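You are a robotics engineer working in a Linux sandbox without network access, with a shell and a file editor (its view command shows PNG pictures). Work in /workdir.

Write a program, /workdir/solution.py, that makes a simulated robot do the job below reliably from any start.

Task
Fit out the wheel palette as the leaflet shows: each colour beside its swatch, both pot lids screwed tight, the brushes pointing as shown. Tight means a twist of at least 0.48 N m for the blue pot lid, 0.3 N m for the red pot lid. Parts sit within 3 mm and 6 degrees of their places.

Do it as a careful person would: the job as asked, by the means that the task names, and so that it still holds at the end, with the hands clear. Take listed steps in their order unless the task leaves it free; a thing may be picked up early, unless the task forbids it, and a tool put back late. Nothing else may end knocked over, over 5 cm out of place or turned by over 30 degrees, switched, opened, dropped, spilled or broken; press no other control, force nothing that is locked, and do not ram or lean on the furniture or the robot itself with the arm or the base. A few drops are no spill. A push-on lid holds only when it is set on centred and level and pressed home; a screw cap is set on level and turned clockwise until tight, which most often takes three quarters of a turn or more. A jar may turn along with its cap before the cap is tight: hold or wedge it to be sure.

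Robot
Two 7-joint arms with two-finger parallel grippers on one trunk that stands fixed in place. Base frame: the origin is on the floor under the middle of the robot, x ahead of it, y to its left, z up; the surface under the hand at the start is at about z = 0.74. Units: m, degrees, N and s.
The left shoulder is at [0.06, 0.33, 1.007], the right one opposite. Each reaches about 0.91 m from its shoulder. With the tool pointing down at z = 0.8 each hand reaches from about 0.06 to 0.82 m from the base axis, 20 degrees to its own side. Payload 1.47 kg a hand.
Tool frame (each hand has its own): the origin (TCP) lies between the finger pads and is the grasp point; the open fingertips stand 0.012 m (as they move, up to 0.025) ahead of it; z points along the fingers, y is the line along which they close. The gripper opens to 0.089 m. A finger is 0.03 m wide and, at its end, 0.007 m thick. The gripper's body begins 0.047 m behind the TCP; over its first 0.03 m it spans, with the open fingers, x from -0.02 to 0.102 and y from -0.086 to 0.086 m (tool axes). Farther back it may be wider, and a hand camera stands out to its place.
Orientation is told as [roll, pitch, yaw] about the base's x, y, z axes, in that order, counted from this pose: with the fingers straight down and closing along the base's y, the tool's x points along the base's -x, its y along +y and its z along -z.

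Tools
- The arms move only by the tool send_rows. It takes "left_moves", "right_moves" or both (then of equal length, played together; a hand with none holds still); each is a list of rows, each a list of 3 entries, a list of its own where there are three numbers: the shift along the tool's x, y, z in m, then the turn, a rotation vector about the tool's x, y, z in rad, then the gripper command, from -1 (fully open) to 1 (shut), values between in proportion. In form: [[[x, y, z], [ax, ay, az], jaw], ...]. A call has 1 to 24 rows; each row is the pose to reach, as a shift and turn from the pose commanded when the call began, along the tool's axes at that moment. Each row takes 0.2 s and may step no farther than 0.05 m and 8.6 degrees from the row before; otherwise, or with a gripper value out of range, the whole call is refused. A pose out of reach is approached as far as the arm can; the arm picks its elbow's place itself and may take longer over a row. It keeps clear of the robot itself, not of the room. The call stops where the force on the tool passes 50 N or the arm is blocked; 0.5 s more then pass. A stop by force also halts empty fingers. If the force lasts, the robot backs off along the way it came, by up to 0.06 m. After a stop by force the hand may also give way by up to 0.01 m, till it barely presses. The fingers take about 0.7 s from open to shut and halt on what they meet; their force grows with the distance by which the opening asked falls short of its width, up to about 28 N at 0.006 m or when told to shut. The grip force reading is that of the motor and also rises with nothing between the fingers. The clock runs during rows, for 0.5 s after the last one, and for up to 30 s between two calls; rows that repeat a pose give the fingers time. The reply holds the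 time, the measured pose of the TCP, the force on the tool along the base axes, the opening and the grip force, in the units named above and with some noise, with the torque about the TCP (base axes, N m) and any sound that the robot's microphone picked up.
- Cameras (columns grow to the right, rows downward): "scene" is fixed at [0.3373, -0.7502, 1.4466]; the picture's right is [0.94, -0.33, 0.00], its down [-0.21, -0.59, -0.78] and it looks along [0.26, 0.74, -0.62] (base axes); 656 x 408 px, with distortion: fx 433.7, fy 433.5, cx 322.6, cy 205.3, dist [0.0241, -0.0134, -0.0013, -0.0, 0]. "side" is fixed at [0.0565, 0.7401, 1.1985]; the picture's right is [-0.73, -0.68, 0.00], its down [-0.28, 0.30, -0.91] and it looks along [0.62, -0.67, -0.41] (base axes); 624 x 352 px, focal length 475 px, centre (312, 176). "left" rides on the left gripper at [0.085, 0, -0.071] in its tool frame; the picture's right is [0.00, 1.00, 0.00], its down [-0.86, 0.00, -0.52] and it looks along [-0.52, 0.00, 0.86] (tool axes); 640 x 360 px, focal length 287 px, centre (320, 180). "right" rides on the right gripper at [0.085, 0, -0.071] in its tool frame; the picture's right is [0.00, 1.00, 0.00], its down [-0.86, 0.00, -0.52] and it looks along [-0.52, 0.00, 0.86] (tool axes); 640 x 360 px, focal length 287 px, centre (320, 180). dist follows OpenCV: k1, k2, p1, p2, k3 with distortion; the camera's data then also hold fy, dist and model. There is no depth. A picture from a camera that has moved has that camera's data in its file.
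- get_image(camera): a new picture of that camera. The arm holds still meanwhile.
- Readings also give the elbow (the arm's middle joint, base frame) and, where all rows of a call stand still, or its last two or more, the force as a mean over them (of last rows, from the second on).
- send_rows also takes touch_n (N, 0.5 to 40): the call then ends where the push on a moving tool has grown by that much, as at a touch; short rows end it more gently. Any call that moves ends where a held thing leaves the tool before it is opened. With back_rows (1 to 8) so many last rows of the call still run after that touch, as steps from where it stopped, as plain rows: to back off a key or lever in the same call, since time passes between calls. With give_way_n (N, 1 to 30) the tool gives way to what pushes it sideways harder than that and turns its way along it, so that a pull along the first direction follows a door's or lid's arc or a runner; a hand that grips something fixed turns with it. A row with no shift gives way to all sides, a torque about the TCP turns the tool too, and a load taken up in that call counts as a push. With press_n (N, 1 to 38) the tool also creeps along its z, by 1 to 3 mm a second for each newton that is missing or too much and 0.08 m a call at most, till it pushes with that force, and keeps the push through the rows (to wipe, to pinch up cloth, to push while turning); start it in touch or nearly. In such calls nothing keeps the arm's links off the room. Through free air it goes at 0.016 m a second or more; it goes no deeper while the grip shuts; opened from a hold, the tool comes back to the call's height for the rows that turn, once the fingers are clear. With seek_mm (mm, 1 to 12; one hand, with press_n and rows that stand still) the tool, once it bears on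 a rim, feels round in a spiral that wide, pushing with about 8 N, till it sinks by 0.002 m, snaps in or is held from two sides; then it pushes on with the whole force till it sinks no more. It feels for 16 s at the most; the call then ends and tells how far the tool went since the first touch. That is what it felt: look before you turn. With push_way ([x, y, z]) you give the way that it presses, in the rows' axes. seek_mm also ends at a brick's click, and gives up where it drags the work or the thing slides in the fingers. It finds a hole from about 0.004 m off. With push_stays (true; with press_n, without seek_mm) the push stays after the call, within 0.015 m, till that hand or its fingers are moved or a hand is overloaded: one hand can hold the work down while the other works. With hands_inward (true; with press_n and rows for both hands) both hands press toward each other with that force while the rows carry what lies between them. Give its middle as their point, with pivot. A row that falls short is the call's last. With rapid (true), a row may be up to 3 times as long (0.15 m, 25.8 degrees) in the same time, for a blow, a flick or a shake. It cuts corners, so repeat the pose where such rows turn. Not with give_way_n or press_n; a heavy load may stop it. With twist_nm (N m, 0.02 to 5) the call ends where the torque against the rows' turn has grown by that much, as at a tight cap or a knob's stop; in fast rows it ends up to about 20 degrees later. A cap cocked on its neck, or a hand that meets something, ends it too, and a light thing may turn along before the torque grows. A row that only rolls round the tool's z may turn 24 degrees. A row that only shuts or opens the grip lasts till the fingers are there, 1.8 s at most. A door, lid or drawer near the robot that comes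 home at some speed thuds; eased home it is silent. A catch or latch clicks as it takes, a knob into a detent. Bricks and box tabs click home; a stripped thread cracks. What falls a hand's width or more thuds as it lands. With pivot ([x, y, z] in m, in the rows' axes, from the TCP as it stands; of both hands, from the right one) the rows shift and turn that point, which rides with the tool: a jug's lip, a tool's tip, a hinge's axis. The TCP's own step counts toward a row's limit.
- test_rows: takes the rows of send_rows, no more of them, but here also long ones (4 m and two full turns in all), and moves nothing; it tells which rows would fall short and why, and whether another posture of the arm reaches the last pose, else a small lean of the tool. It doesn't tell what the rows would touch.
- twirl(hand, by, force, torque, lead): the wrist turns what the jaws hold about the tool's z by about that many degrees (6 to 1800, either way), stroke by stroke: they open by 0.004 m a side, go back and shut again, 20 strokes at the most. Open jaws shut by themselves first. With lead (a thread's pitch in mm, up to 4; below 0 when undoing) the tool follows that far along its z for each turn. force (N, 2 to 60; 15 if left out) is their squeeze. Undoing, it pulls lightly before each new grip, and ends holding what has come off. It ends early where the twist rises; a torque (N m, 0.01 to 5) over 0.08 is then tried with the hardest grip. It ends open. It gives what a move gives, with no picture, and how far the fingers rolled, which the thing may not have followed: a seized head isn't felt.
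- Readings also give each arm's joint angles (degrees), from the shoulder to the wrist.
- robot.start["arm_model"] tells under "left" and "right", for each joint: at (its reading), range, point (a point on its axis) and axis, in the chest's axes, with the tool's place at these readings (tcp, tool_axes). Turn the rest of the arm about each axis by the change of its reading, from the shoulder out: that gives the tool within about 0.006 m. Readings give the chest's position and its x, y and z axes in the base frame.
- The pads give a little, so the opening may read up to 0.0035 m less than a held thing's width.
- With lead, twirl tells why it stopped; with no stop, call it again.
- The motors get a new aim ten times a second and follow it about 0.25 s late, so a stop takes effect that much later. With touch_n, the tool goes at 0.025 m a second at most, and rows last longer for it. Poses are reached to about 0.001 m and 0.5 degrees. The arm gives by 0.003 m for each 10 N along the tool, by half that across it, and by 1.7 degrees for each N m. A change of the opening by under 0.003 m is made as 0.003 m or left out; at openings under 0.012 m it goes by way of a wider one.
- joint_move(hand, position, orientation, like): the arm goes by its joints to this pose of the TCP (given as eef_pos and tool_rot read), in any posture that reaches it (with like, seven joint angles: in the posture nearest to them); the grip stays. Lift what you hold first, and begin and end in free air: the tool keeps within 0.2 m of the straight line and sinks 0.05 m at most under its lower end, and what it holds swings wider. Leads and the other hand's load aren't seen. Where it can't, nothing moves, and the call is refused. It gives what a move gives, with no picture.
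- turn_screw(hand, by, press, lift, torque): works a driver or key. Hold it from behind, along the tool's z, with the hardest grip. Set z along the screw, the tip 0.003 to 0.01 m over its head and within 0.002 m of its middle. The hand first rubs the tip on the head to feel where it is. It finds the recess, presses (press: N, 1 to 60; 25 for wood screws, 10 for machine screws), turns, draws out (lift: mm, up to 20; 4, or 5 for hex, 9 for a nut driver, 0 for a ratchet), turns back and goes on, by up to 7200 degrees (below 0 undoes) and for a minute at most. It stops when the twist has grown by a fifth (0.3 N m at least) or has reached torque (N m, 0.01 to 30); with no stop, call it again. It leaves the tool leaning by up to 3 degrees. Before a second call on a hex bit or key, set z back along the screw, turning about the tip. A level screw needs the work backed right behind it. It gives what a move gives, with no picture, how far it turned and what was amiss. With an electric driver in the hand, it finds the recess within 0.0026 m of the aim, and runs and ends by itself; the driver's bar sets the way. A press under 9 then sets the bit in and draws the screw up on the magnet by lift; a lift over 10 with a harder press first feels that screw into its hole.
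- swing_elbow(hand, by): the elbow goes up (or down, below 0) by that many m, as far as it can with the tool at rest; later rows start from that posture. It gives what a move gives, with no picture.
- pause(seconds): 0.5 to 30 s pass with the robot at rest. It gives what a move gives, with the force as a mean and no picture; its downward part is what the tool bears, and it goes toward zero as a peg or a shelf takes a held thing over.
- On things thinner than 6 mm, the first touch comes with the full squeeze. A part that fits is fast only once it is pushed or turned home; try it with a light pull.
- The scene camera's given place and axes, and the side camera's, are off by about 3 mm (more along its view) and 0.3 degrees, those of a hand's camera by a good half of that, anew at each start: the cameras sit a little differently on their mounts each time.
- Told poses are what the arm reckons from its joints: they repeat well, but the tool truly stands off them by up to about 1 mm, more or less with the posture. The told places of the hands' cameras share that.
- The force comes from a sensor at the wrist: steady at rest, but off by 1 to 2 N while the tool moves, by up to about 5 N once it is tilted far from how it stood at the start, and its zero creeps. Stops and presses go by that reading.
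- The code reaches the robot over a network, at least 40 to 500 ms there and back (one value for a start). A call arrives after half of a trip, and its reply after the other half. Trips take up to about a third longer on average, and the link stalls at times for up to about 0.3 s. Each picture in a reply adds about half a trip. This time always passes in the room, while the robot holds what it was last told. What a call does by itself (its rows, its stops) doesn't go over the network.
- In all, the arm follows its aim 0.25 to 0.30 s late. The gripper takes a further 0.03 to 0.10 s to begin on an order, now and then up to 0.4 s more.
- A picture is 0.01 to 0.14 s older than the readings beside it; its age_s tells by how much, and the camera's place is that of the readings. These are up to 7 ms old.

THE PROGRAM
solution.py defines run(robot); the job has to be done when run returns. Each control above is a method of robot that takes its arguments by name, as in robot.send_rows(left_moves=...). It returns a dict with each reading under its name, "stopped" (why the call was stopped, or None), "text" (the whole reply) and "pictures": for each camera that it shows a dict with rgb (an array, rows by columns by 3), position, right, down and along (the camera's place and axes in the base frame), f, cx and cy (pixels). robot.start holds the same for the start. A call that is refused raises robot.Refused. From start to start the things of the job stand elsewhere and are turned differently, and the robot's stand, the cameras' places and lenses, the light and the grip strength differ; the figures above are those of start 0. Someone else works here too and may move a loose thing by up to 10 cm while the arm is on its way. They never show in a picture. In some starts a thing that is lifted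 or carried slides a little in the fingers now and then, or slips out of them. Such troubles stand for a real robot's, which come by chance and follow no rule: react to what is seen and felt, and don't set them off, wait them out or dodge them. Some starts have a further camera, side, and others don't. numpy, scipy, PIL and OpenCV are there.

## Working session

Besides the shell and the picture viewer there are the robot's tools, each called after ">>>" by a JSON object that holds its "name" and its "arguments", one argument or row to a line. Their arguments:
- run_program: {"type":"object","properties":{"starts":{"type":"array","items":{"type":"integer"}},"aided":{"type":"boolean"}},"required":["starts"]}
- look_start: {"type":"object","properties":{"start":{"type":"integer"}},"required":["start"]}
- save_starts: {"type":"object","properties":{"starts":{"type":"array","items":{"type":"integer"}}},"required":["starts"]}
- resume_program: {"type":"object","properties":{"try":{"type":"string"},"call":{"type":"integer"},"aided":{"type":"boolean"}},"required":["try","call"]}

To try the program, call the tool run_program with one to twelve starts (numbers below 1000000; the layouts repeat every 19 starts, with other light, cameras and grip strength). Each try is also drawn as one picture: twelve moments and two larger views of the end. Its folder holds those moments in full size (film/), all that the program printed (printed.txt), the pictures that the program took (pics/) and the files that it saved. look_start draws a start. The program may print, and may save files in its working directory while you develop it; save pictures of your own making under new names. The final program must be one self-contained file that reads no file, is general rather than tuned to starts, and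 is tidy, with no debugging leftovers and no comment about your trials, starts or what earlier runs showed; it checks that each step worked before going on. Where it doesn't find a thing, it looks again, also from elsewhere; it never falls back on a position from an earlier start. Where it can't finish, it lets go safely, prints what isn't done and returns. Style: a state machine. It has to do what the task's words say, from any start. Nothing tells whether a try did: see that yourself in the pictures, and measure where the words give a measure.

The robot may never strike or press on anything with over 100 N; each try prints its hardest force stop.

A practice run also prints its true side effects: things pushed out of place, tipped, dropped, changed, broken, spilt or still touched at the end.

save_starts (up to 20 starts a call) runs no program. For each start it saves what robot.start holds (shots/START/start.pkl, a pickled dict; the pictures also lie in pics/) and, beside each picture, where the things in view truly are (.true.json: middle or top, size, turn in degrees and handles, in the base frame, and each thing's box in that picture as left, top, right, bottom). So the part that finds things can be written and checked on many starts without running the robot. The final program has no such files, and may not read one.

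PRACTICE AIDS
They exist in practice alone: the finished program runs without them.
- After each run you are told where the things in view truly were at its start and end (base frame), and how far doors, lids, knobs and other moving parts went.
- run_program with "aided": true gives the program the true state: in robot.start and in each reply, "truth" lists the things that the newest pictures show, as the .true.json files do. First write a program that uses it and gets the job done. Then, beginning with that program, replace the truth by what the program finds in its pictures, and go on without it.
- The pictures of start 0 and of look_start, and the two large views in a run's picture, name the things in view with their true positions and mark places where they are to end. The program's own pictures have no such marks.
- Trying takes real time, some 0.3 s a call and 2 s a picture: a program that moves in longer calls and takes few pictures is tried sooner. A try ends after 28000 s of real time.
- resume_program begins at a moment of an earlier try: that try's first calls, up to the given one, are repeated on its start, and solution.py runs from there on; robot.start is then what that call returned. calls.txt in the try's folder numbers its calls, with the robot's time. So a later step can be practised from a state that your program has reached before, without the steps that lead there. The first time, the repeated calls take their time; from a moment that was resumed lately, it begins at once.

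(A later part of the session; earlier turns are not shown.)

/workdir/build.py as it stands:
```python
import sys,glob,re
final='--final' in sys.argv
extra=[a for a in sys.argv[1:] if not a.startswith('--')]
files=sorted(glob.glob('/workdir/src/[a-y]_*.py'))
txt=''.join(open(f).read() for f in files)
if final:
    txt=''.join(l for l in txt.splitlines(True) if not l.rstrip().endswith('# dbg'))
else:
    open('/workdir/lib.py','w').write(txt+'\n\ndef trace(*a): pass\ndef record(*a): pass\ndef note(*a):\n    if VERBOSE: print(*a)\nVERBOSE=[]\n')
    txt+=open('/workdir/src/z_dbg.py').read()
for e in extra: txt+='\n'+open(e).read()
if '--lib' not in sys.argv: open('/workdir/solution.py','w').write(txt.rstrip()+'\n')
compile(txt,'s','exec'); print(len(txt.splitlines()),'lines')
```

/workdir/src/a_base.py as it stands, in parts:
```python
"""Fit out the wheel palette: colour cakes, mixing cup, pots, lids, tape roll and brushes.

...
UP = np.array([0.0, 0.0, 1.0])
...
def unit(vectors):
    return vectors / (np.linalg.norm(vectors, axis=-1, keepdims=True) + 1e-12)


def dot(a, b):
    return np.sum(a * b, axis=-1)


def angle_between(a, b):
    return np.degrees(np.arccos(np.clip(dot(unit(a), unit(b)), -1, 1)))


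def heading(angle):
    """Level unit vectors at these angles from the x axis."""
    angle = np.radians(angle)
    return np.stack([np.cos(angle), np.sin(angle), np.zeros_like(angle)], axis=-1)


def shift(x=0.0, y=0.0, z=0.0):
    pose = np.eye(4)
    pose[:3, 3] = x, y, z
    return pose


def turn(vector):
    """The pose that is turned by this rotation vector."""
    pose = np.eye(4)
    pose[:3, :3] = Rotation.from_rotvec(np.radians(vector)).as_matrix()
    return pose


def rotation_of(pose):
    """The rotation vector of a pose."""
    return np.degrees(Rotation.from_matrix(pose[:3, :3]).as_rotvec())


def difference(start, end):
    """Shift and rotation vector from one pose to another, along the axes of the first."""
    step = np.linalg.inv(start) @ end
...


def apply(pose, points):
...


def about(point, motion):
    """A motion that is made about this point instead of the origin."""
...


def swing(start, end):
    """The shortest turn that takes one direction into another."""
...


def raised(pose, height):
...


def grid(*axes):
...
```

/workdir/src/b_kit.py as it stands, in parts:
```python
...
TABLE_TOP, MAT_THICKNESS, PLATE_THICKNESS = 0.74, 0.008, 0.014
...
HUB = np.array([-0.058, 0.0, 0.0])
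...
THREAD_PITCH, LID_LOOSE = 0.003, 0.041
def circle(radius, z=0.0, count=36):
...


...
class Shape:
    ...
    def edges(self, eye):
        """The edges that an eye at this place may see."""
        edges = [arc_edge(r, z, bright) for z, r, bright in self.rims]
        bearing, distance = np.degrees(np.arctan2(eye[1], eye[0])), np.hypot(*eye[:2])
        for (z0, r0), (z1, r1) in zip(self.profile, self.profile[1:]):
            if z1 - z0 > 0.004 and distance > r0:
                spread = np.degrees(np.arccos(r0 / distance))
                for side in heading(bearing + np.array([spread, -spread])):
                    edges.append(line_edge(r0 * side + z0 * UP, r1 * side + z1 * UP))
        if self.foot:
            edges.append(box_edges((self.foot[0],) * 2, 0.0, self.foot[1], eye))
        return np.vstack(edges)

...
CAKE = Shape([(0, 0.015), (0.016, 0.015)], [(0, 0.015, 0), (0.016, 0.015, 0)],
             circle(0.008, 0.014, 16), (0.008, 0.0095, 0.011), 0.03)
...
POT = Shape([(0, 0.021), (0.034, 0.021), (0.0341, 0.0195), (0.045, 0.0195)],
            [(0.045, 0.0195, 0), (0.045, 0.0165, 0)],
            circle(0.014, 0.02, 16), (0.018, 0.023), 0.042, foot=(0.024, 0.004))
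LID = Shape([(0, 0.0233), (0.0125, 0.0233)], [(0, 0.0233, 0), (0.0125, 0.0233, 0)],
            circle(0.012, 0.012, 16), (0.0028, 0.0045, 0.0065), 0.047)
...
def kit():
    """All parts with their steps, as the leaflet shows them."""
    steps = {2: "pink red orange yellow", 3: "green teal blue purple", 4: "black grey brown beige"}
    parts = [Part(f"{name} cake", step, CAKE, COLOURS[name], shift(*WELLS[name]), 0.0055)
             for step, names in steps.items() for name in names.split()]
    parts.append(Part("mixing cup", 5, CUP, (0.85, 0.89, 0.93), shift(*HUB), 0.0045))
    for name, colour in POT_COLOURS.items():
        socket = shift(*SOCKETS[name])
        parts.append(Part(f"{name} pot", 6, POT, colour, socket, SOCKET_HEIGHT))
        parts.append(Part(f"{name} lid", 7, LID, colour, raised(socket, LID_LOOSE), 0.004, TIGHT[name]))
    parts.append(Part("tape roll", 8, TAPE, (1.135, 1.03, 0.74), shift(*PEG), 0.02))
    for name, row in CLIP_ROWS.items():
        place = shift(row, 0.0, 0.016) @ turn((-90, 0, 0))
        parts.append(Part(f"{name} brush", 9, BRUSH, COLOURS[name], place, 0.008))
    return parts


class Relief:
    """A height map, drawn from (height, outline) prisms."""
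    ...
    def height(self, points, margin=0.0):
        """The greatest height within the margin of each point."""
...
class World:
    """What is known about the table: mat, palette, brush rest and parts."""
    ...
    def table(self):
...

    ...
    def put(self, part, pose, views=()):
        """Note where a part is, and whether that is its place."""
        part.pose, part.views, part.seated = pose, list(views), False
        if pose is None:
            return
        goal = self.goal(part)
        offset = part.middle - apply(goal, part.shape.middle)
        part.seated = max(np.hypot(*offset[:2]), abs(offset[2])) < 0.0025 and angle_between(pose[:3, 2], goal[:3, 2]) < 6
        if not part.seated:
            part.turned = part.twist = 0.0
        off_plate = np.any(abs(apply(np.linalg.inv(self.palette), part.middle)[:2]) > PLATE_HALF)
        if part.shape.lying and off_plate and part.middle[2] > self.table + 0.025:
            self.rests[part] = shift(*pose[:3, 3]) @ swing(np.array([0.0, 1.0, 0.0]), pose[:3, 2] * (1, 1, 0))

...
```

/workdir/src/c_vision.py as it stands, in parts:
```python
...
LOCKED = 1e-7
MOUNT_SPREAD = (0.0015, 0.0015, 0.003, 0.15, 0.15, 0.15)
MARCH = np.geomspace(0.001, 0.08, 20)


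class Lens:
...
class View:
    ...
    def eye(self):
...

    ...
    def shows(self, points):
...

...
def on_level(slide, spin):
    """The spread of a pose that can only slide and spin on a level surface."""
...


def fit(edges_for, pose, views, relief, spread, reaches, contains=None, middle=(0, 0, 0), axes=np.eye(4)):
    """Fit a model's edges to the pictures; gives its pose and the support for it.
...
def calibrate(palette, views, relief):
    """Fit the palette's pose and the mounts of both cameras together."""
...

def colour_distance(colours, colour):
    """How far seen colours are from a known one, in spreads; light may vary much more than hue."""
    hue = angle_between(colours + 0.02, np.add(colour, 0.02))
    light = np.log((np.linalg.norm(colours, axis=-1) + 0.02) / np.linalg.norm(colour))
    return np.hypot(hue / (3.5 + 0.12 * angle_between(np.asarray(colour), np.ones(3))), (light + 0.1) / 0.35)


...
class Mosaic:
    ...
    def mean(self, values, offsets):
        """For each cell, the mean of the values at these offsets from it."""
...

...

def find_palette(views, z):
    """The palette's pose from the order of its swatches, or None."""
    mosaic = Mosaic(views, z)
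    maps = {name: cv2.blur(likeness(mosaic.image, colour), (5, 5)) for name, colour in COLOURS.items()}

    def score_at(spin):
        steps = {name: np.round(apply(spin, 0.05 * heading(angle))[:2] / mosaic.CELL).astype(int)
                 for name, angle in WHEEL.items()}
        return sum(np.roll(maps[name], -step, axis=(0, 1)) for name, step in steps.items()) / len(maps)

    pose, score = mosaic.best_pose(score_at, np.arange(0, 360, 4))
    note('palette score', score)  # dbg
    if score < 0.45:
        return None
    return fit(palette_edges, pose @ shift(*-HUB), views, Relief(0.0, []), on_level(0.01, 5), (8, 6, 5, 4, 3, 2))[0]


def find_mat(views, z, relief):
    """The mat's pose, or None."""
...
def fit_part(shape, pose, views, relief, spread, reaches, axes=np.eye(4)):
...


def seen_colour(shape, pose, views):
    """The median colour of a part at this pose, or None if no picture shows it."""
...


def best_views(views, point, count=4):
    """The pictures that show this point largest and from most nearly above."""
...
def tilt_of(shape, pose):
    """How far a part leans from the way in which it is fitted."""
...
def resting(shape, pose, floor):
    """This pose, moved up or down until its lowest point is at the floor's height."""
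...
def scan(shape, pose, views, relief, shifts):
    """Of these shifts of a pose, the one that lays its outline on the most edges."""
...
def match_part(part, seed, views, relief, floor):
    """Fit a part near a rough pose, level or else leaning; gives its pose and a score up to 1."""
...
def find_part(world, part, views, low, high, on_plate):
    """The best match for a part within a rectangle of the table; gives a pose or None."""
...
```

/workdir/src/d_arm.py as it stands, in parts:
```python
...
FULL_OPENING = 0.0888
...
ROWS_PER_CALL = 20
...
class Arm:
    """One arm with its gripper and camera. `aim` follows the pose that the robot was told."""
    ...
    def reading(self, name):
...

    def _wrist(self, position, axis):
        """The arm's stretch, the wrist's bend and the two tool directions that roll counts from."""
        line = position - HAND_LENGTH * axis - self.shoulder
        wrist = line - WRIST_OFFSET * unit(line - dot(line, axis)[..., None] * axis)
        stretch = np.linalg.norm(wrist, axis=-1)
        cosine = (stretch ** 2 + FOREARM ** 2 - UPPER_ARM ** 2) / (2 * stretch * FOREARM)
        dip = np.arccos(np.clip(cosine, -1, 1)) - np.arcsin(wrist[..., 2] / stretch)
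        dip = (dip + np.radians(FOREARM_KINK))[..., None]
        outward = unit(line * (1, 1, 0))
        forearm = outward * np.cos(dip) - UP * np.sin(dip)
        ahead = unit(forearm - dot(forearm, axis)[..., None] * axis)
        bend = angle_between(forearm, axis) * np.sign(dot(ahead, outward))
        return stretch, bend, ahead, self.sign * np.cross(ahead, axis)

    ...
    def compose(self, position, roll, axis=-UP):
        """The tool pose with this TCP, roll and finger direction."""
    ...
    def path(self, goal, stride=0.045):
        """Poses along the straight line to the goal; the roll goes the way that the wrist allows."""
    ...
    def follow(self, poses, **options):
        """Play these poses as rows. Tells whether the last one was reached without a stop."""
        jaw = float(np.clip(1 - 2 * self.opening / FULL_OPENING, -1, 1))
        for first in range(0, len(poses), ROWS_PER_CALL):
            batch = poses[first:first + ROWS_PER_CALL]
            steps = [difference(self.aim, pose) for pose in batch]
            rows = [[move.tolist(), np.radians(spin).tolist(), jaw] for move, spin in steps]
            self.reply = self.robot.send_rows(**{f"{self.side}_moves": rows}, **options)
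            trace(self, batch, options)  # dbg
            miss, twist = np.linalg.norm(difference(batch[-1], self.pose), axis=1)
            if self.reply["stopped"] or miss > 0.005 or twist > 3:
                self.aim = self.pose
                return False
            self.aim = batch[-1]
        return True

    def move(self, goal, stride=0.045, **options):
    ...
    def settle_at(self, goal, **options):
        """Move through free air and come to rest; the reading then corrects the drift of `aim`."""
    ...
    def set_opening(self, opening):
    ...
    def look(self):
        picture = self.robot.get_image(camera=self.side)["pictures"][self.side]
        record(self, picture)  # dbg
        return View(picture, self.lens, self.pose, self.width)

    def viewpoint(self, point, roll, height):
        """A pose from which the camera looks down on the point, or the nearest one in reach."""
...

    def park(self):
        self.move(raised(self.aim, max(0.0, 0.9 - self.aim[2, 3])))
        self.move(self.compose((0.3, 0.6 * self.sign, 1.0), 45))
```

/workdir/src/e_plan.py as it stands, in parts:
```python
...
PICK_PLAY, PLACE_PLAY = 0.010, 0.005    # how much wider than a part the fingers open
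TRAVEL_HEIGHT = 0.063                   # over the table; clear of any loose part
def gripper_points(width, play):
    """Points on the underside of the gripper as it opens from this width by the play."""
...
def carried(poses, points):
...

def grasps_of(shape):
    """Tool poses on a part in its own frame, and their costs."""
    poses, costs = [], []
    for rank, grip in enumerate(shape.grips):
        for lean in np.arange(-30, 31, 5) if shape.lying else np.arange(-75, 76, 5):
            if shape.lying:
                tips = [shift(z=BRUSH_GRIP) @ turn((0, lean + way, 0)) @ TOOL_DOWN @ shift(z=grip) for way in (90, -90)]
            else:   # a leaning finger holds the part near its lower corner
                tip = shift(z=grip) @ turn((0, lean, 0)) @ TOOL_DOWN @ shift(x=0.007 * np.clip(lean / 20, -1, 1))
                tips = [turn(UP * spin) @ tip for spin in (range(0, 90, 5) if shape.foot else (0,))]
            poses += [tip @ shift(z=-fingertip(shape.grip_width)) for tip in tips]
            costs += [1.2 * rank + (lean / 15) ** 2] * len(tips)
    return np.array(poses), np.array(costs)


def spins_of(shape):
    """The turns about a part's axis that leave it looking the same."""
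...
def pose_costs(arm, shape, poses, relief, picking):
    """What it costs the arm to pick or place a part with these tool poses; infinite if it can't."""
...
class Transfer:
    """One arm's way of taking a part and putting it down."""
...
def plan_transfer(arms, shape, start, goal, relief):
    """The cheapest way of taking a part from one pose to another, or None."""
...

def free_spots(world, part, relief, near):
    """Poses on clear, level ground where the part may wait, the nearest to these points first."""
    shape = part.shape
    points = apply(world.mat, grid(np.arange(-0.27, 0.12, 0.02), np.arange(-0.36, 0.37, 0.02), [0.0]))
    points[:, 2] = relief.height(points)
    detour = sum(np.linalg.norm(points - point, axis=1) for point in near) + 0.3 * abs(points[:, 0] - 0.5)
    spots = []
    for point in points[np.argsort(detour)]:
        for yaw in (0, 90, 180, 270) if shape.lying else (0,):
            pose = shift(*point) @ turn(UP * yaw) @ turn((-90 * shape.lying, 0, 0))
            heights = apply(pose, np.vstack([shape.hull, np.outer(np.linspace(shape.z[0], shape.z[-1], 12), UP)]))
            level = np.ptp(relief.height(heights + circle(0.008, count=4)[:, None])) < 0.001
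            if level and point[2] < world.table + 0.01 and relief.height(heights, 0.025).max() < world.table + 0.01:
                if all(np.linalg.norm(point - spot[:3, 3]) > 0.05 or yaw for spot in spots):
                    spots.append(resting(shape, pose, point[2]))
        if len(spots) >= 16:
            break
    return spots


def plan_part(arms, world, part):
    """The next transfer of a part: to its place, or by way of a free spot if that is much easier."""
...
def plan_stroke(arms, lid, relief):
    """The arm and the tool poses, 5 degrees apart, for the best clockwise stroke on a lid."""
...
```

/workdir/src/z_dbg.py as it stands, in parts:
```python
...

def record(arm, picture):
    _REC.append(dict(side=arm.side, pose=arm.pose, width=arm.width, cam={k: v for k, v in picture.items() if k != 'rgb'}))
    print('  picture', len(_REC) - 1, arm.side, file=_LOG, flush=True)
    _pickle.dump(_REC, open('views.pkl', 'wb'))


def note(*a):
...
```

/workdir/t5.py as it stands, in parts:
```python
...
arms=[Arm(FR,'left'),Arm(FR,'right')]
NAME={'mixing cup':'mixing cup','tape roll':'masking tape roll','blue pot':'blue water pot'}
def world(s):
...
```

```bash
cd /workdir && python3 - <<'EOF'
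def sub(f,a,b,n=1):
    s=open(f).read(); assert a in s,(f,a); open(f,'w').write(s.replace(a,b) if n==0 else s.replace(a,b,n))
sub('src/a_base.py','''def shift(x=0.0''','''def bearing(vector):
    return np.degrees(np.arctan2(vector[1], vector[0]))


def shift(x=0.0''')
f='src/b_kit.py'
sub(f,'''shift(*pose[:3, 3]) @ swing(np.array([0.0, 1.0, 0.0]), pose[:3, 2] * (1, 1, 0))''','''shift(*pose[:3, 3]) @ turn(UP * (bearing(pose[:3, 2]) - 90))''')
sub(f,'''        bearing, distance = np.degrees(np.arctan2(eye[1], eye[0])), np.hypot(*eye[:2])
''','''        distance = np.hypot(*eye[:2])
''')
sub(f,'heading(bearing + np.array','heading(bearing(eye) + np.array')

f='src/c_vision.py'
sub(f,'''MARCH = np.geomspace(0.001, 0.08, 20)
''','''MARCH = np.geomspace(0.001, 0.08, 20)
OPEN_VIEW = Relief(0.0, [])
''')
sub(f,'views, Relief(0.0, []), on_level','views, OPEN_VIEW, on_level')
open(f,'a').write('''

def local_palette(world, views):
    """The palette's pose as these pictures show it, or None if it isn't where it was."""
    pose, quality = fit(palette_edges, world.palette, views, world.relief(), on_level(0.002, 0.3), (4, 3, 3, 2, 1.5))
    note('   palette', round(quality, 2), np.round((pose - world.palette)[:2, 3] * 1e3, 1), round(bearing(pose[:3, 0]) - bearing(world.palette[:3, 0]), 2))  # dbg
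    return pose if quality > 0.35 else None


def is_at(world, part, pose, views):
    """Whether these pictures bear out that the part has this pose."""
    shape = part.shape
    spread = (0.002, 0.002, 0.0007, 1.5, 1.5, 3 if shape.foot or shape.lying else LOCKED)
    fitted, quality = fit_part(shape, pose, views, world.relief(without=part), spread, (4, 3, 3, 2, 1.5))
    colour = seen_colour(shape, fitted, views)
    offset = np.linalg.norm(apply(fitted, shape.middle) - apply(pose, shape.middle))
    note('   is_at', part.name, round(quality, 2), np.round((apply(fitted, shape.middle) - apply(pose, shape.middle)) * 1e3, 1), colour if colour is None else round(float(colour_distance(colour, part.colour)), 1))  # dbg
    return quality > 0.33 and offset < 0.003 and colour is not None and colour_distance(colour, part.colour) < 3.5


def update_parts(world, views, low, high, on_plate):
    """Within a rectangle of the table, look for the parts that are unknown or have left their poses."""
    for part in world.parts:
        if part.pose is not None and np.all((low < part.middle[:2]) & (part.middle[:2] < high)):
            showing = best_views(views, part.middle, 2)
            if showing and not is_at(world, part, part.pose, showing):
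                part.pose = None
    for part in sorted(world.parts, key=lambda part: (part.shape is CAKE, -saturation(part.colour), part.colour[0])):
        if part.pose is None:
            pose = find_part(world, part, views, low, high, on_plate)
            world.put(part, pose, [] if pose is None else best_views(views, apply(pose, part.shape.middle)))
            note('   found', part.name, None if pose is None else (np.round(part.middle, 4), round(tilt_of(part.shape, pose)), round(part.score, 2), part.seated))  # dbg


def fit_held(shape, expected, view, wobble):
    """The pose of a part in the fingers, which may have let it slide or turn between them."""
    across = unit(view.tool[:3, 1] * (1, 1, 0))
    axes = np.eye(4)
    axes[:3, :3] = np.column_stack([np.cross(across, UP), across, UP])
    spin, middle = 3 if shape.foot else LOCKED, apply(expected, shape.middle)
    kept = fit_part(shape, expected, [view], OPEN_VIEW, (0.002, 0.0003, 0.0005, LOCKED, wobble, spin), (4, 3, 3, 2, 1.5), axes)
    slides = apply(axes, grid(np.arange(-0.012, 0.0125, 0.001), [0.0], np.arange(-0.012, 0.0045, 0.001)))
    starts = [scan(shape, about(middle, turn(across * lean)) @ expected, [view], OPEN_VIEW, slides) for lean in (-12, 0, 12)]
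    slid = max((fit_part(shape, start, [view], OPEN_VIEW, (0.004, 0.0003, 0.004, LOCKED, 8, spin), (3, 3, 2, 2, 1.5), axes)
                for start in starts), key=lambda result: result[1])
    note('   held', *[(round(q, 2), np.round((apply(p, shape.middle) - middle) @ axes[:3, :3] * 1e3, 1), np.round(rotation_of(p @ np.linalg.inv(expected)) @ axes[:3, :3], 1)) for p, q in (kept, slid)])  # dbg
    return slid[0] if slid[1] > kept[1] + 0.1 else kept[0]
''')
sub(f,'''def colour_distance(colours, colour):''','''def saturation(colour):
    return angle_between(np.asarray(colour), np.ones(3))


def colour_distance(colours, colour):''')
sub(f,'0.12 * angle_between(np.asarray(colour), np.ones(3)))','0.12 * saturation(colour))')

f='src/d_arm.py'
sub(f,'''            if self.reply["stopped"] or miss > 0.005 or twist > 3:
                self.aim = self.pose
                return False
''','''            if "on the row" in (self.reply["stopped"] or "") and len(batch) > 0:
                line = unit((batch[-1] - self.aim)[:3, 3])
                self.aim = shift(*line * dot((self.pose - self.aim)[:3, 3], line)) @ self.aim
                return False
            if self.reply["stopped"] or miss > 0.005 or twist > 3:
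                self.aim = self.pose
                return False
'''.replace(" and len(batch) > 0",""))
sub(f,'''    def park(self):
        self.move(raised(self.aim, max(0.0, 0.9 - self.aim[2, 3])))
        self.move(self.compose((0.3, 0.6 * self.sign, 1.0), 45))

''','')
sub(f,'''    def _wrist(self''','''    def twist_about(self, point):
        """The torque on the tool about the upright line through this point."""
        return float((self.reading("moment") + np.cross(self.reading("eef_pos") - point, self.reading("ft_force")))[2])

    def _wrist(self''')

f='src/e_plan.py'
sub(f,'''def free_spots(''','''def place_for(arm, shape, held, goal, relief):
    """The tool pose that brings a held part to the goal with little turning, or None."""
    poses = goal @ spins_of(shape) @ np.linalg.inv(held)
    turning = np.array([np.linalg.norm(difference(arm.aim, pose)[1]) for pose in poses])
    costs = pose_costs(arm, shape, poses, relief, False) + np.minimum(turning / 5, 2 + turning / 200)
    return poses[costs.argmin()] if np.isfinite(costs.min()) else None


def free_spots(''')
sub(f,'''def grasps_of(''','''def lift_for(poses, points, relief, table):
    """How far these tool poses must be raised for the tool's points to pass over everything."""
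    world = carried(np.array(poses), points)
    floor = np.maximum(relief.height(world, 0.008) + 0.012, table + TRAVEL_HEIGHT)
    return max(0.0, float(np.max(floor - world[..., 2])))


def grasps_of(''')
EOF
cat > src/f_job.py <<'EOF'


# ---------------------------------------------------------------------------- the job

TOUCH = 5.0               # N, at which a descent ends
SQUEEZE = 0.007           # how much narrower than a part the fingers are told to close
MOST_ATTEMPTS = 12        # for each part
TWIST_MARGIN = 0.13       # N m over the least twist that counts as tight
LID_STIFFNESS = 0.06      # N m for each degree, once a lid bears on its pot


class State(enum.Enum):
    FIND_PALETTE = "find_palette"
    SURVEY = "survey"
    CHOOSE = "choose"
    SEARCH = "search"
    PLAN = "plan"
    APPROACH = "approach"
    GRASP = "grasp"
    CARRY = "carry"
    ALIGN = "align"
    SEAT = "seat"
    SET_ASIDE = "set_aside"
    RELEASE = "release"
    CHECK = "check"
    SCREW = "screw"
    INSPECT = "inspect"
    FINISH = "finish"
    DONE = "done"


class Job:
    """The state machine: each state is a method that gives the next state."""

    def __init__(self, robot):
        self.arms = Arm(robot, "left"), Arm(robot, "right")
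        self.arm = self.arms[0]       # the arm at work; the other one is parked
        self.world = World()
        self.part = None              # the part in work
        self.transfer = None
        self.held = None              # its pose in the tool's frame while it is held
        self.wobble = LOCKED          # how unsure its tilt in the fingers is
        self.views = []
        self.inspections = 0

    # Motions

    def travel(self, goal, opening=None):
        """Go up, and on to the goal or, if that is low, to a safe height over it."""
        arm = self.arm
        relief = self.world.relief(without=None if self.held is None else self.part)
        points = [gripper_points(width, 0.0) for width in (arm.width, opening or arm.width)]
        if self.held is not None:
            points.append(apply(self.held, self.part.shape.hull))

        def lift(poses):
            return lift_for(poses, np.vstack(points), relief, self.world.table)

        end = raised(goal, lift([goal]))
        if lift([arm.aim]) > 0.001 and not np.allclose(arm.aim[:2], goal[:2]):
            if not arm.move(raised(arm.aim, lift([arm.aim]))):
                return False
        if opening and not np.allclose(arm.aim[:2], goal[:2]):
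            arm.opening = opening
        extra = 0.0 if np.allclose(arm.aim[:2], goal[:2]) else lift(arm.path(end, 0.012))
        if extra > 0.002 and not (arm.move(raised(arm.aim, extra)) and arm.move(raised(end, extra))):
            return False
        return arm.settle_at(end)

    def park(self):
        self.travel(self.arm.compose((0.3, 0.6 * self.arm.sign, 1.0), 45))

    def use(self, arm):
        if arm is not self.arm:
            self.park()
            self.arm = arm

    def look_from(self, pose):
        self.travel(pose, None if self.held is not None else FULL_OPENING)
        return self.arm.look()

    def look_around(self, point, rolls, height):
        return [self.look_from(self.arm.viewpoint(point, roll, height)) for roll in rolls]

    def sweep(self):
        """Pictures of the palette and of the table on both sides of it, by both hands."""
        centre, views = self.world.palette[:3, 3], []
        for arm in sorted(self.arms, key=lambda arm: arm is not self.arm):
            self.use(arm)
            views += self.look_around(centre, (250, 140, 35), self.world.table + 0.155)
            for ahead, aside, roll in ((-0.18, 0.2, 50), (-0.15, 0.4, 50), (0.04, 0.38, 90), (0.04, 0.24, 90)):
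                point = centre + (ahead, arm.sign * aside, 0.0)
                views += self.look_around(point, (roll,), self.world.table + 0.22)
        return views

    def whole_table(self):
        centre = (self.world.palette if self.world.mat is None else self.world.mat)[:2, 3]
        return centre - (0.36, 0.52), centre + (0.24, 0.52)

    def holds(self):
        return abs(self.arm.width - self.part.shape.grip_width) < 0.004

    def height_over(self, pose):
        return self.arm.pose[2, 3] - pose[2, 3]

    def lost(self):
        """The part is no longer in the fingers; it is looked for under the hand."""
        note('LOST', self.part.name)  # dbg
        self.part.pose, self.held = self.arm.pose @ self.held, None
        self.arm.set_opening(self.part.shape.grip_width + PLACE_PLAY)
        return State.SEARCH

    # States

    def find_palette(self):
        """Look down on the table from one place after another until the palette shows."""
        world, views = self.world, []
        for arm in self.arms[::-1] if self.held is None else (self.arm,):
            self.use(arm)
            for x, y, roll in ((0.46, 0.08, 35), (0.52, -0.05, 80), (0.5, 0.25, 60), (0.38, 0.05, 80)):
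                views.append(self.look_from(arm.compose((x, arm.sign * y, world.table + 0.23), roll)))
                pose = find_palette(views, world.table + MAT_THICKNESS + PLATE_THICKNESS)
                if pose is None:
                    continue
                first, world.palette, self.views = world.palette is None, pose, views
                for part in world.parts:
                    if part.seated:
                        part.pose, part.views = world.goal(part), []
                return State.SURVEY if first else State.CHOOSE if self.held is None else State.CARRY
        return State.FINISH

    def survey(self):
        """Set the cameras right on the palette, then find the mat and all parts."""
        world, views = self.world, self.views + self.sweep()
        world.palette, quality = calibrate(world.palette, views, world.relief())
        world.mat = find_mat(views, world.table + MAT_THICKNESS, world.relief())
        note('calibrated', quality, world.palette[:3, 3], bearing(world.palette[:3, 0]), [(a.lens.mount[:3, 3] * 1e3, rotation_of(a.lens.mount)) for a in self.arms])  # dbg
        update_parts(world, views, *self.whole_table(), on_plate=False)
        return State.CHOOSE

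    def choose(self):
        """Take up the next part of the earliest step, from the far side of the palette to the near."""
        waiting = [part for part in self.world.parts if not part.done and part.attempts < MOST_ATTEMPTS]
        pots = {part.colour for part in self.world.parts if part.shape is POT and part.done}
        waiting = [part for part in waiting if part.shape is not LID or part.colour in pots]
        if not waiting:
            return State.INSPECT
        self.part = part = min(waiting, key=lambda part: (part.step, part.attempts // 6, -self.world.goal(part)[0, 3]))
        part.attempts += 1
        return State.SEARCH if part.pose is None else State.SCREW if part.seated else State.PLAN

    def search(self):
        """Look again around the part's last pose, and failing that over the whole table."""
        world, part = self.world, self.part
        if part.pose is not None:
            centre, part.pose = part.middle, None
            views = self.look_around(centre * (1, 1, 0) + UP * world.table, (50, 150), world.table + 0.18)
            if world.palette is not None and self.palette_moved(views):
                return State.FIND_PALETTE
            update_parts(world, views, centre[:2] - 0.17, centre[:2] + 0.17, on_plate=True)
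        if part.pose is None:
            update_parts(world, self.sweep(), *self.whole_table(), on_plate=True)
        if part.pose is None:
            part.attempts += MOST_ATTEMPTS // 3
        return State.CHOOSE

    def palette_moved(self, views):
        wheel = apply(self.world.palette, HUB + circle(0.05, count=12))
        showing = [view for view in views if view.shows(wheel).mean() > 0.7]
        return bool(showing) and local_palette(self.world, showing) is None

    def plan(self):
        self.transfer = plan_part(sorted(self.arms, key=lambda arm: arm is not self.arm), self.world, self.part)
        return State.APPROACH if self.transfer else State.SEARCH

    def approach(self):
        """Hover over the part, see that it is still there and aim the grasp anew."""
        world, part, transfer = self.world, self.part, self.transfer
        self.use(transfer.arm)
        self.travel(transfer.pick, part.shape.grip_width + PICK_PLAY)
        view, relief = self.arm.look(), world.relief(without=part)
        if not is_at(world, part, part.pose, [view]):
            return State.SEARCH
        views = [view] + part.views[:3]
        part.pose, part.views = match_part(part, part.pose, views, relief, world.relief(bare=True))[0], views
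        check_truth(self, 'sighted')  # dbg
        self.transfer = plan_transfer([self.arm], part.shape, part.pose, transfer.goal, relief)
        if self.transfer is None:
            return State.CHOOSE
        self.transfer.final = transfer.final
        note('   plan', self.arm.side, transfer.final, round(self.transfer.cost, 1), [round(angle_between(p[:3, 2], -UP)) for p in (self.transfer.pick, self.transfer.place)])  # dbg
        return State.GRASP

    def grasp(self):
        arm, part, pick = self.arm, self.part, self.transfer.pick
        if not self.travel(pick, part.shape.grip_width + PICK_PLAY):
            return State.CHOOSE
        arm.move(pick, 0.02, touch_n=TOUCH)
        if self.height_over(pick) > 0.002:
            return State.SEARCH
        arm.set_opening(part.shape.grip_width - SQUEEZE)
        if not self.holds():
            arm.set_opening(part.shape.grip_width + PICK_PLAY)
            return State.SEARCH
        lag = (arm.pose - pick)[:3, 3]
        self.held = np.linalg.inv(shift(*lag - pick[:3, 1] * dot(lag, pick[:3, 1])) @ pick) @ part.pose
        self.wobble = 3.0 if tilt_of(part.shape, part.pose) > 3 else LOCKED
        self.world.put(part, None)
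        return State.CARRY

    def carry(self):
        world, part, transfer = self.world, self.part, self.transfer
        if transfer.final:
            transfer.goal = world.goal(part)
        arrived = self.travel(transfer.place)
        if not self.holds():
            return self.lost()
        return State.ALIGN if arrived or not transfer.final else State.SET_ASIDE

    def align(self):
        """See in one picture how the part lies in the fingers and where its seat is."""
        world, part, arm, transfer = self.world, self.part, self.arm, self.transfer
        view = arm.look()
        part.pose = fit_held(part.shape, view.tool @ self.held, view, self.wobble)
        self.held = np.linalg.inv(view.tool) @ part.pose
        check_truth(self, 'held')  # dbg
        if transfer.final:
            palette = local_palette(world, [view])
            if palette is None:
                part.attempts += 1
                return State.FIND_PALETTE if part.attempts < MOST_ATTEMPTS else State.SET_ASIDE
            transfer.goal = world.goal(part, palette)
        place = place_for(arm, part.shape, self.held, transfer.goal, world.relief(without=part))
        if place is None:
            return State.SET_ASIDE
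        transfer.place = place
        near = np.hypot(*(place - arm.aim)[:2, 3]) < 0.015 and np.linalg.norm(difference(arm.aim, place)[1]) < 8
        part.attempts += not near
        return State.SEAT if near or part.attempts > MOST_ATTEMPTS else State.CARRY

    def seat(self):
        """Lower the part until it bears; if that is on the rim, feel round for the seat."""
        arm, part, place = self.arm, self.part, self.transfer.place
        depth = part.depth if self.transfer.final else 0.0
        self.travel(place)
        if arm.move(raised(place, depth + 0.003), 0.02, touch_n=TOUCH):
            arm.move(raised(place, -0.005), 0.002, touch_n=TOUCH)
        play = min(0.003, 0.55 * part.depth)
        note('   gap', round(self.height_over(place) * 1e3, 1))  # dbg
        if self.holds() and self.transfer.final and play < self.height_over(place) < depth + 0.003:
            arm.follow([arm.aim] * 3, press_n=8, seek_mm=3, push_way=(-UP @ arm.aim[:3, :3]).tolist())
            note('   seek gap', round(self.height_over(place) * 1e3, 1), np.round((arm.pose - place)[:2, 3] * 1e3, 1))  # dbg
        if not self.holds():
            return self.lost()
        if self.height_over(place) < (play if self.transfer.final else 0.008):
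            return State.RELEASE
        part.attempts += 1
        return State.SET_ASIDE if part.attempts % 4 == 0 or part.attempts > MOST_ATTEMPTS else State.CARRY

    def set_aside(self):
        """Aim for a free spot, from which the part can be taken anew."""
        world, part, arm = self.world, self.part, self.arm
        relief, now = world.relief(without=part), arm.aim @ self.held
        spots = free_spots(world, part, relief, (now[:3, 3],))
        for spot in spots:
            place = place_for(arm, part.shape, self.held, spot, relief)
            if place is not None:
                self.transfer = Transfer(arm, None, place, spot, 0.0, False)
                return State.CARRY
        spot = spots[0] if spots else now
        spot = resting(part.shape, shift(*(spot - now)[:2, 3]) @ now, relief.height(spot[:3, 3]))
        self.travel(spot @ np.linalg.inv(self.held))
        arm.move(raised(spot @ np.linalg.inv(self.held), -0.005), 0.004, touch_n=TOUCH)
        self.transfer = Transfer(arm, None, arm.aim, spot, 0.0, False)
        return State.RELEASE

    def release(self):
        self.arm.set_opening(self.part.shape.grip_width + PLACE_PLAY)
        self.part.pose, self.held = self.transfer.goal, None
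        return State.CHECK if self.transfer.final else State.CHOOSE

    def check(self):
        """See from above that the part sits in its place."""
        world, part = self.world, self.part
        self.travel(self.arm.aim)
        self.arm.set_opening(FULL_OPENING)
        view = self.arm.look()
        goal = world.goal(part, local_palette(world, [view]))
        if not is_at(world, part, goal, [view]):
            return State.SEARCH
        world.put(part, goal, [view])
        check_truth(self, 'placed')  # dbg
        return State.CHOOSE

    def screw(self):
        """Turn the lid clockwise, stroke by stroke, until it takes the twist asked for."""
        world, lid = self.world, self.part
        stroke = plan_stroke(self.arms, lid, world.relief(without=lid))
        if stroke is None:
            return State.CHOOSE
        arm, start, span = stroke
        self.use(arm)
        axis, target, wide = lid.pose[:3, 3], lid.torque + TWIST_MARGIN, LID.grip_width + PICK_PLAY
        top = raised(start, world.palette[2, 3] + LID_LOOSE - axis[2])

        def pose(angle, turned):
            return raised(about(axis, turn(-UP * angle)) @ top, -min(lid.depth, THREAD_PITCH * turned / 360))

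        self.travel(start, wide)
        arm.move(start, 0.02, touch_n=TOUCH)
        if self.height_over(start) > 0.002:
            return State.SEARCH
        while lid.turned < 900:
            zero, before, angle, twist = arm.twist_about(axis), lid.turned, 0.0, 0.0
            arm.set_opening(LID.grip_width - SQUEEZE)
            if not self.holds():
                arm.set_opening(wide)
                return State.SEARCH
            creeps = 0
            while angle < span - 2 + 14 * bool(creeps) and twist < target and creeps < 10:
                if twist < 0.12:
                    angles = np.arange(angle + 3, span + 1, 3)[:ROWS_PER_CALL]
                    arm.follow([pose(a, before + a) for a in angles], twist_nm=0.1)
                else:
                    creeps += 1
                    a = angle + np.clip((target + 0.02 - twist) / LID_STIFFNESS, 1.0, 3.0)
                    arm.follow([pose(a, before + a)])
                angle = -rotation_of(arm.aim @ np.linalg.inv(top))[2]
                twist = arm.twist_about(axis) - zero
                lid.turned, lid.twist = before + angle, max(lid.twist, twist - 0.03)
                note('   screw', round(lid.turned), round(twist, 2))  # dbg
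            arm.set_opening(wide)
            if twist >= target or creeps >= 10:
                break
            arm.follow([pose(a, lid.turned) for a in np.linspace(angle, 0, int(angle / 7.5) + 2)[1:]])
        lid.pose = world.goal(lid)
        return State.CHECK

    def inspect(self):
        """Look the whole palette over once more; what has left its place is taken up again."""
        world = self.world
        self.inspections += 1
        views = self.look_around(world.palette[:3, 3], (40, 130, 220), world.table + 0.2)
        if self.palette_moved(views):
            return State.FIND_PALETTE if self.inspections < 3 else State.FINISH
        update_parts(world, views, world.palette[:2, 3] - 0.22, world.palette[:2, 3] + 0.22, on_plate=True)
        unfinished = any(not part.done and part.attempts < MOST_ATTEMPTS for part in world.parts)
        return State.CHOOSE if unfinished and self.inspections < 3 else State.FINISH

    def finish(self):
        if self.held is not None:
            return State.SET_ASIDE
        self.park()
        missing = [part.name for part in self.world.parts if not part.done]
        print("Not done: " + ", ".join(missing) if missing else "The palette is fitted out.")
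        return State.DONE


def run(robot):
    job, state = Job(robot), State.FIND_PALETTE
    while state is not State.DONE:
        note(state.name, job.part.name if job.part else '')  # dbg
        state = getattr(job, state.value)()
EOF
cat >> src/z_dbg.py <<'EOF'


_TRUTH = {}
_NAME = {'tape roll': 'masking tape roll', 'blue pot': 'blue water pot', 'red pot': 'red water pot'}


def check_truth(job, tag):
    part = job.part
    t = _TRUTH.get(_NAME.get(part.name, part.name.replace('cake', 'colour cake')))
    if t and part.pose is not None:
        note('   TRUTH', tag, part.name, np.round((part.middle - t['centre']) * 1e3, 1), 'tilt', round(tilt_of(part.shape, part.pose)), t['tilt'], 'yaw', round(bearing(part.pose[:3, 0]) % 90, 1), round(t['yaw'] % 90, 1))
EOF
python3 - <<'EOF'
def sub(f,a,b,n=1):
    s=open(f).read(); assert a in s,(f,a); open(f,'w').write(s.replace(a,b) if n==0 else s.replace(a,b,n))
sub('src/d_arm.py','''        picture = self.robot.get_image(camera=self.side)["pictures"][self.side]
        record(self, picture)  # dbg
''','''        reply = self.robot.get_image(camera=self.side)
        picture = reply["pictures"][self.side]
        record(self, picture, reply)  # dbg
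''')
sub('src/z_dbg.py','''def record(arm, picture):
''','''def record(arm, picture, reply):
    T = reply.get('truth') or []
    _TRUTH.clear()
    _TRUTH.update({t['name']: t for t in (T['things'] if isinstance(T, dict) else T)})
''')
sub('src/z_dbg.py','width=arm.width, cam','width=arm.width, truth=dict(_TRUTH), mount=arm.lens.mount.copy(), cam')
sub('build.py','def record(*a): pass','def record(*a): pass\\ndef check_truth(*a): pass')
EOF
python3 build.py; python3 -m pyflakes solution.py 2>/dev/null | head
```

```text
1536 lines
```

>>> {"name": "run_program", "arguments": {
  "starts": [0,3],
  "aided": true
}}

```text
start 0: the program ran to its end; ended at 1897 s after 1207 calls; force stops 0; side effects: none; picture: runs/012_start0/film.png
truly, at the start (base frame, m): wheel palette middle [0.623, 0.0, 0.765], turned -90.0 degrees; green colour cake middle [0.464, 0.387, 0.756], turned -77.0 degrees; pink colour cake middle [0.385, 0.199, 0.748], turned -1.0 degrees; black colour cake middle [0.465, 0.301, 0.756], turned -41.0 degrees; yellow colour cake middle [0.582, 0.39, 0.756], turned -34.0 degrees; blue colour cake middle [0.578, 0.284, 0.756], turned -94.0 degrees; brown colour cake middle [0.572, 0.199, 0.756], turned 35.0 degrees; red colour cake middle [0.759, 0.277, 0.756], turned 159.0 degrees; grey colour cake middle [0.633, 0.289, 0.756], turned 90.0 degrees; teal colour cake middle [0.65, 0.336, 0.756], turned -114.0 degrees; orange colour cake middle [0.687, 0.401, 0.754], turned 148.0 degrees; beige colour cake middle [0.686, 0.249, 0.756], turned 62.0 degrees; purple colour cake middle [0.739, 0.404, 0.753], turned 170.0 degrees; mixing cup middle [0.693, -0.394, 0.759], turned 113.0 degrees; masking tape roll middle [0.457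, -0.121, 0.757], turned -173.0 degrees; blue water pot middle [0.728, -0.213, 0.77], turned -90.0 degrees
truly, at the end (base frame, m): wheel palette middle [0.641, 0.022, 0.765], turned -104.0 degrees; green colour cake middle [0.596, 0.136, 0.77], turned -125.0 degrees; pink colour cake middle [0.634, -0.002, 0.77], turned -15.0 degrees; black colour cake middle [0.735, 0.1, 0.77], turned -49.0 degrees; yellow colour cake middle [0.736, 0.057, 0.77], turned -78.0 degrees; blue colour cake middle [0.575, 0.055, 0.77], turned -58.0 degrees; brown colour cake middle [0.676, 0.158, 0.77], turned -23.0 degrees; red colour cake middle [0.677, -0.002, 0.77], turned 129.0 degrees; grey colour cake middle [0.713, 0.137, 0.77], turned 107.0 degrees; teal colour cake middle [0.575, 0.098, 0.77], turned -133.0 degrees; orange colour cake middle [0.714, 0.02, 0.77], turned -20.0 degrees; beige colour cake middle [0.633, 0.158, 0.77], turned 23.0 degrees; purple colour cake middle [0.597, 0.019, 0.77], turned 85.0 degrees; mixing cup middle [0.655, 0.078, 0.773], turned 140.0 degrees; masking tape roll middle [0.622, -0.055, 0.771], turned -176.0 degrees; blue water pot middle [0.691, -0.071, 0.784], turned -104.0 degrees
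Not done: red pot, blue pot

start 3: the program crashed; ended at 1733 s after 931 calls; force stops 0; side effects: none; picture: runs/012_start3/film.png
truly, at the start (base frame, m): wheel palette middle [0.623, -0.05, 0.765], turned -90.0 degrees; green colour cake middle [0.33, 0.052, 0.748], turned -99.0 degrees; pink colour cake middle [0.379, 0.123, 0.748], turned -158.0 degrees; black colour cake middle [0.483, -0.122, 0.756], turned 105.0 degrees; yellow colour cake middle [0.651, 0.267, 0.756], turned 75.0 degrees; blue colour cake middle [0.563, 0.239, 0.756], turned 90.0 degrees; brown colour cake middle [0.574, 0.148, 0.756], turned 99.0 degrees; red colour cake middle [0.759, 0.277, 0.756], turned -25.0 degrees; grey colour cake middle [0.608, 0.218, 0.756], turned 7.0 degrees; teal colour cake middle [0.707, 0.284, 0.756], turned 66.0 degrees; orange colour cake middle [0.683, 0.188, 0.756], turned 85.0 degrees; beige colour cake middle [0.642, 0.353, 0.753], turned -102.0 degrees; purple colour cake middle [0.749, 0.211, 0.756], turned -179.0 degrees; mixing cup middle [0.728, -0.41, 0.759], turned 90.0 degrees; masking tape roll middle [0.428, -0.243, 0.754], turned -2.0 degrees; blue water pot middle [0.728, -0.263, 0.77], turned -90.0 degrees
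truly, at the end (base frame, m): wheel palette middle [0.611, -0.053, 0.765], turned -89.0 degrees; green colour cake middle [0.538, 0.045, 0.77], turned -111.0 degrees; pink colour cake middle [0.612, -0.078, 0.77], turned -142.0 degrees; black colour cake middle [0.681, 0.047, 0.77], turned 165.0 degrees; yellow colour cake middle [0.693, 0.006, 0.77], turned 144.0 degrees; blue colour cake middle [0.539, -0.038, 0.77], turned 140.0 degrees; brown colour cake middle [0.609, 0.088, 0.77], turned 53.0 degrees; red colour cake middle [0.653, -0.066, 0.77], turned -8.0 degrees; grey colour cake middle [0.651, 0.077, 0.77], turned 47.0 degrees; teal colour cake middle [0.527, 0.004, 0.77], turned 66.0 degrees; orange colour cake middle [0.682, -0.036, 0.77], turned 171.0 degrees; beige colour cake middle [0.568, 0.076, 0.77], turned -145.0 degrees; purple colour cake middle [0.57, -0.068, 0.77], turned 127.0 degrees; mixing cup middle [0.611, 0.005, 0.773], turned 125.0 degrees; masking tape roll middle [0.428, -0.243, 0.754], turned -1.0 degrees; blue water pot middle [0.684, -0.131, 0.784], turned -89.0 degrees
Traceback (most recent call last):
  File "solution.py", line 1497, in run
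    state = getattr(job, state.value)()
  File "solution.py", line 1294, in search
    update_parts(world, views, centre[:2] - 0.17, centre[:2] + 0.17, on_plate=True)
    ~~~~~~~~~~~~^^^^^^^^^^^^^^^^^^^^^^^^^^^^^^^^^^^^^^^^^^^^^^^^^^^^^^^^^^^^^^^^^^^
  File "solution.py", line 804, in update_parts
    pose = find_part(world, part, views, low, high, on_plate)
  File "solution.py", line 759, in find_part
    pose, quality = match_part(part, seed, views, relief, floor)
                    ~~~~~~~~~~^^^^^^^^^^^^^^^^^^^^^^^^^^^^^^^^^^
  File "solution.py", line 731, in match_part
    flat = best(attempt(start @ turn(UP * yaw), on_level(0.01, spin))
  File "solution.py", line 720, in best
    return max(attempts, key=lambda result: result[1])
  File "solution.py", line 731, in <genexpr>
    flat = best(attempt(start @ turn(UP * yaw), on_level(0.01, spin))
                ~~~~~~~^^^^^^^^^^^^^^^^^^^^^^^^^^^^^^^^^^^^^^^^^^^^^^
  File "solution.py", line 714, in attempt
    colour = seen_colour(shape, pose, views)
  File "solution.py", line 637, in seen_colour
    colours = np.vstack([view.sample(view.image, view.project(points))[view.shows(points)] for view in views])
ValueError: need at least one array to concatenate
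```

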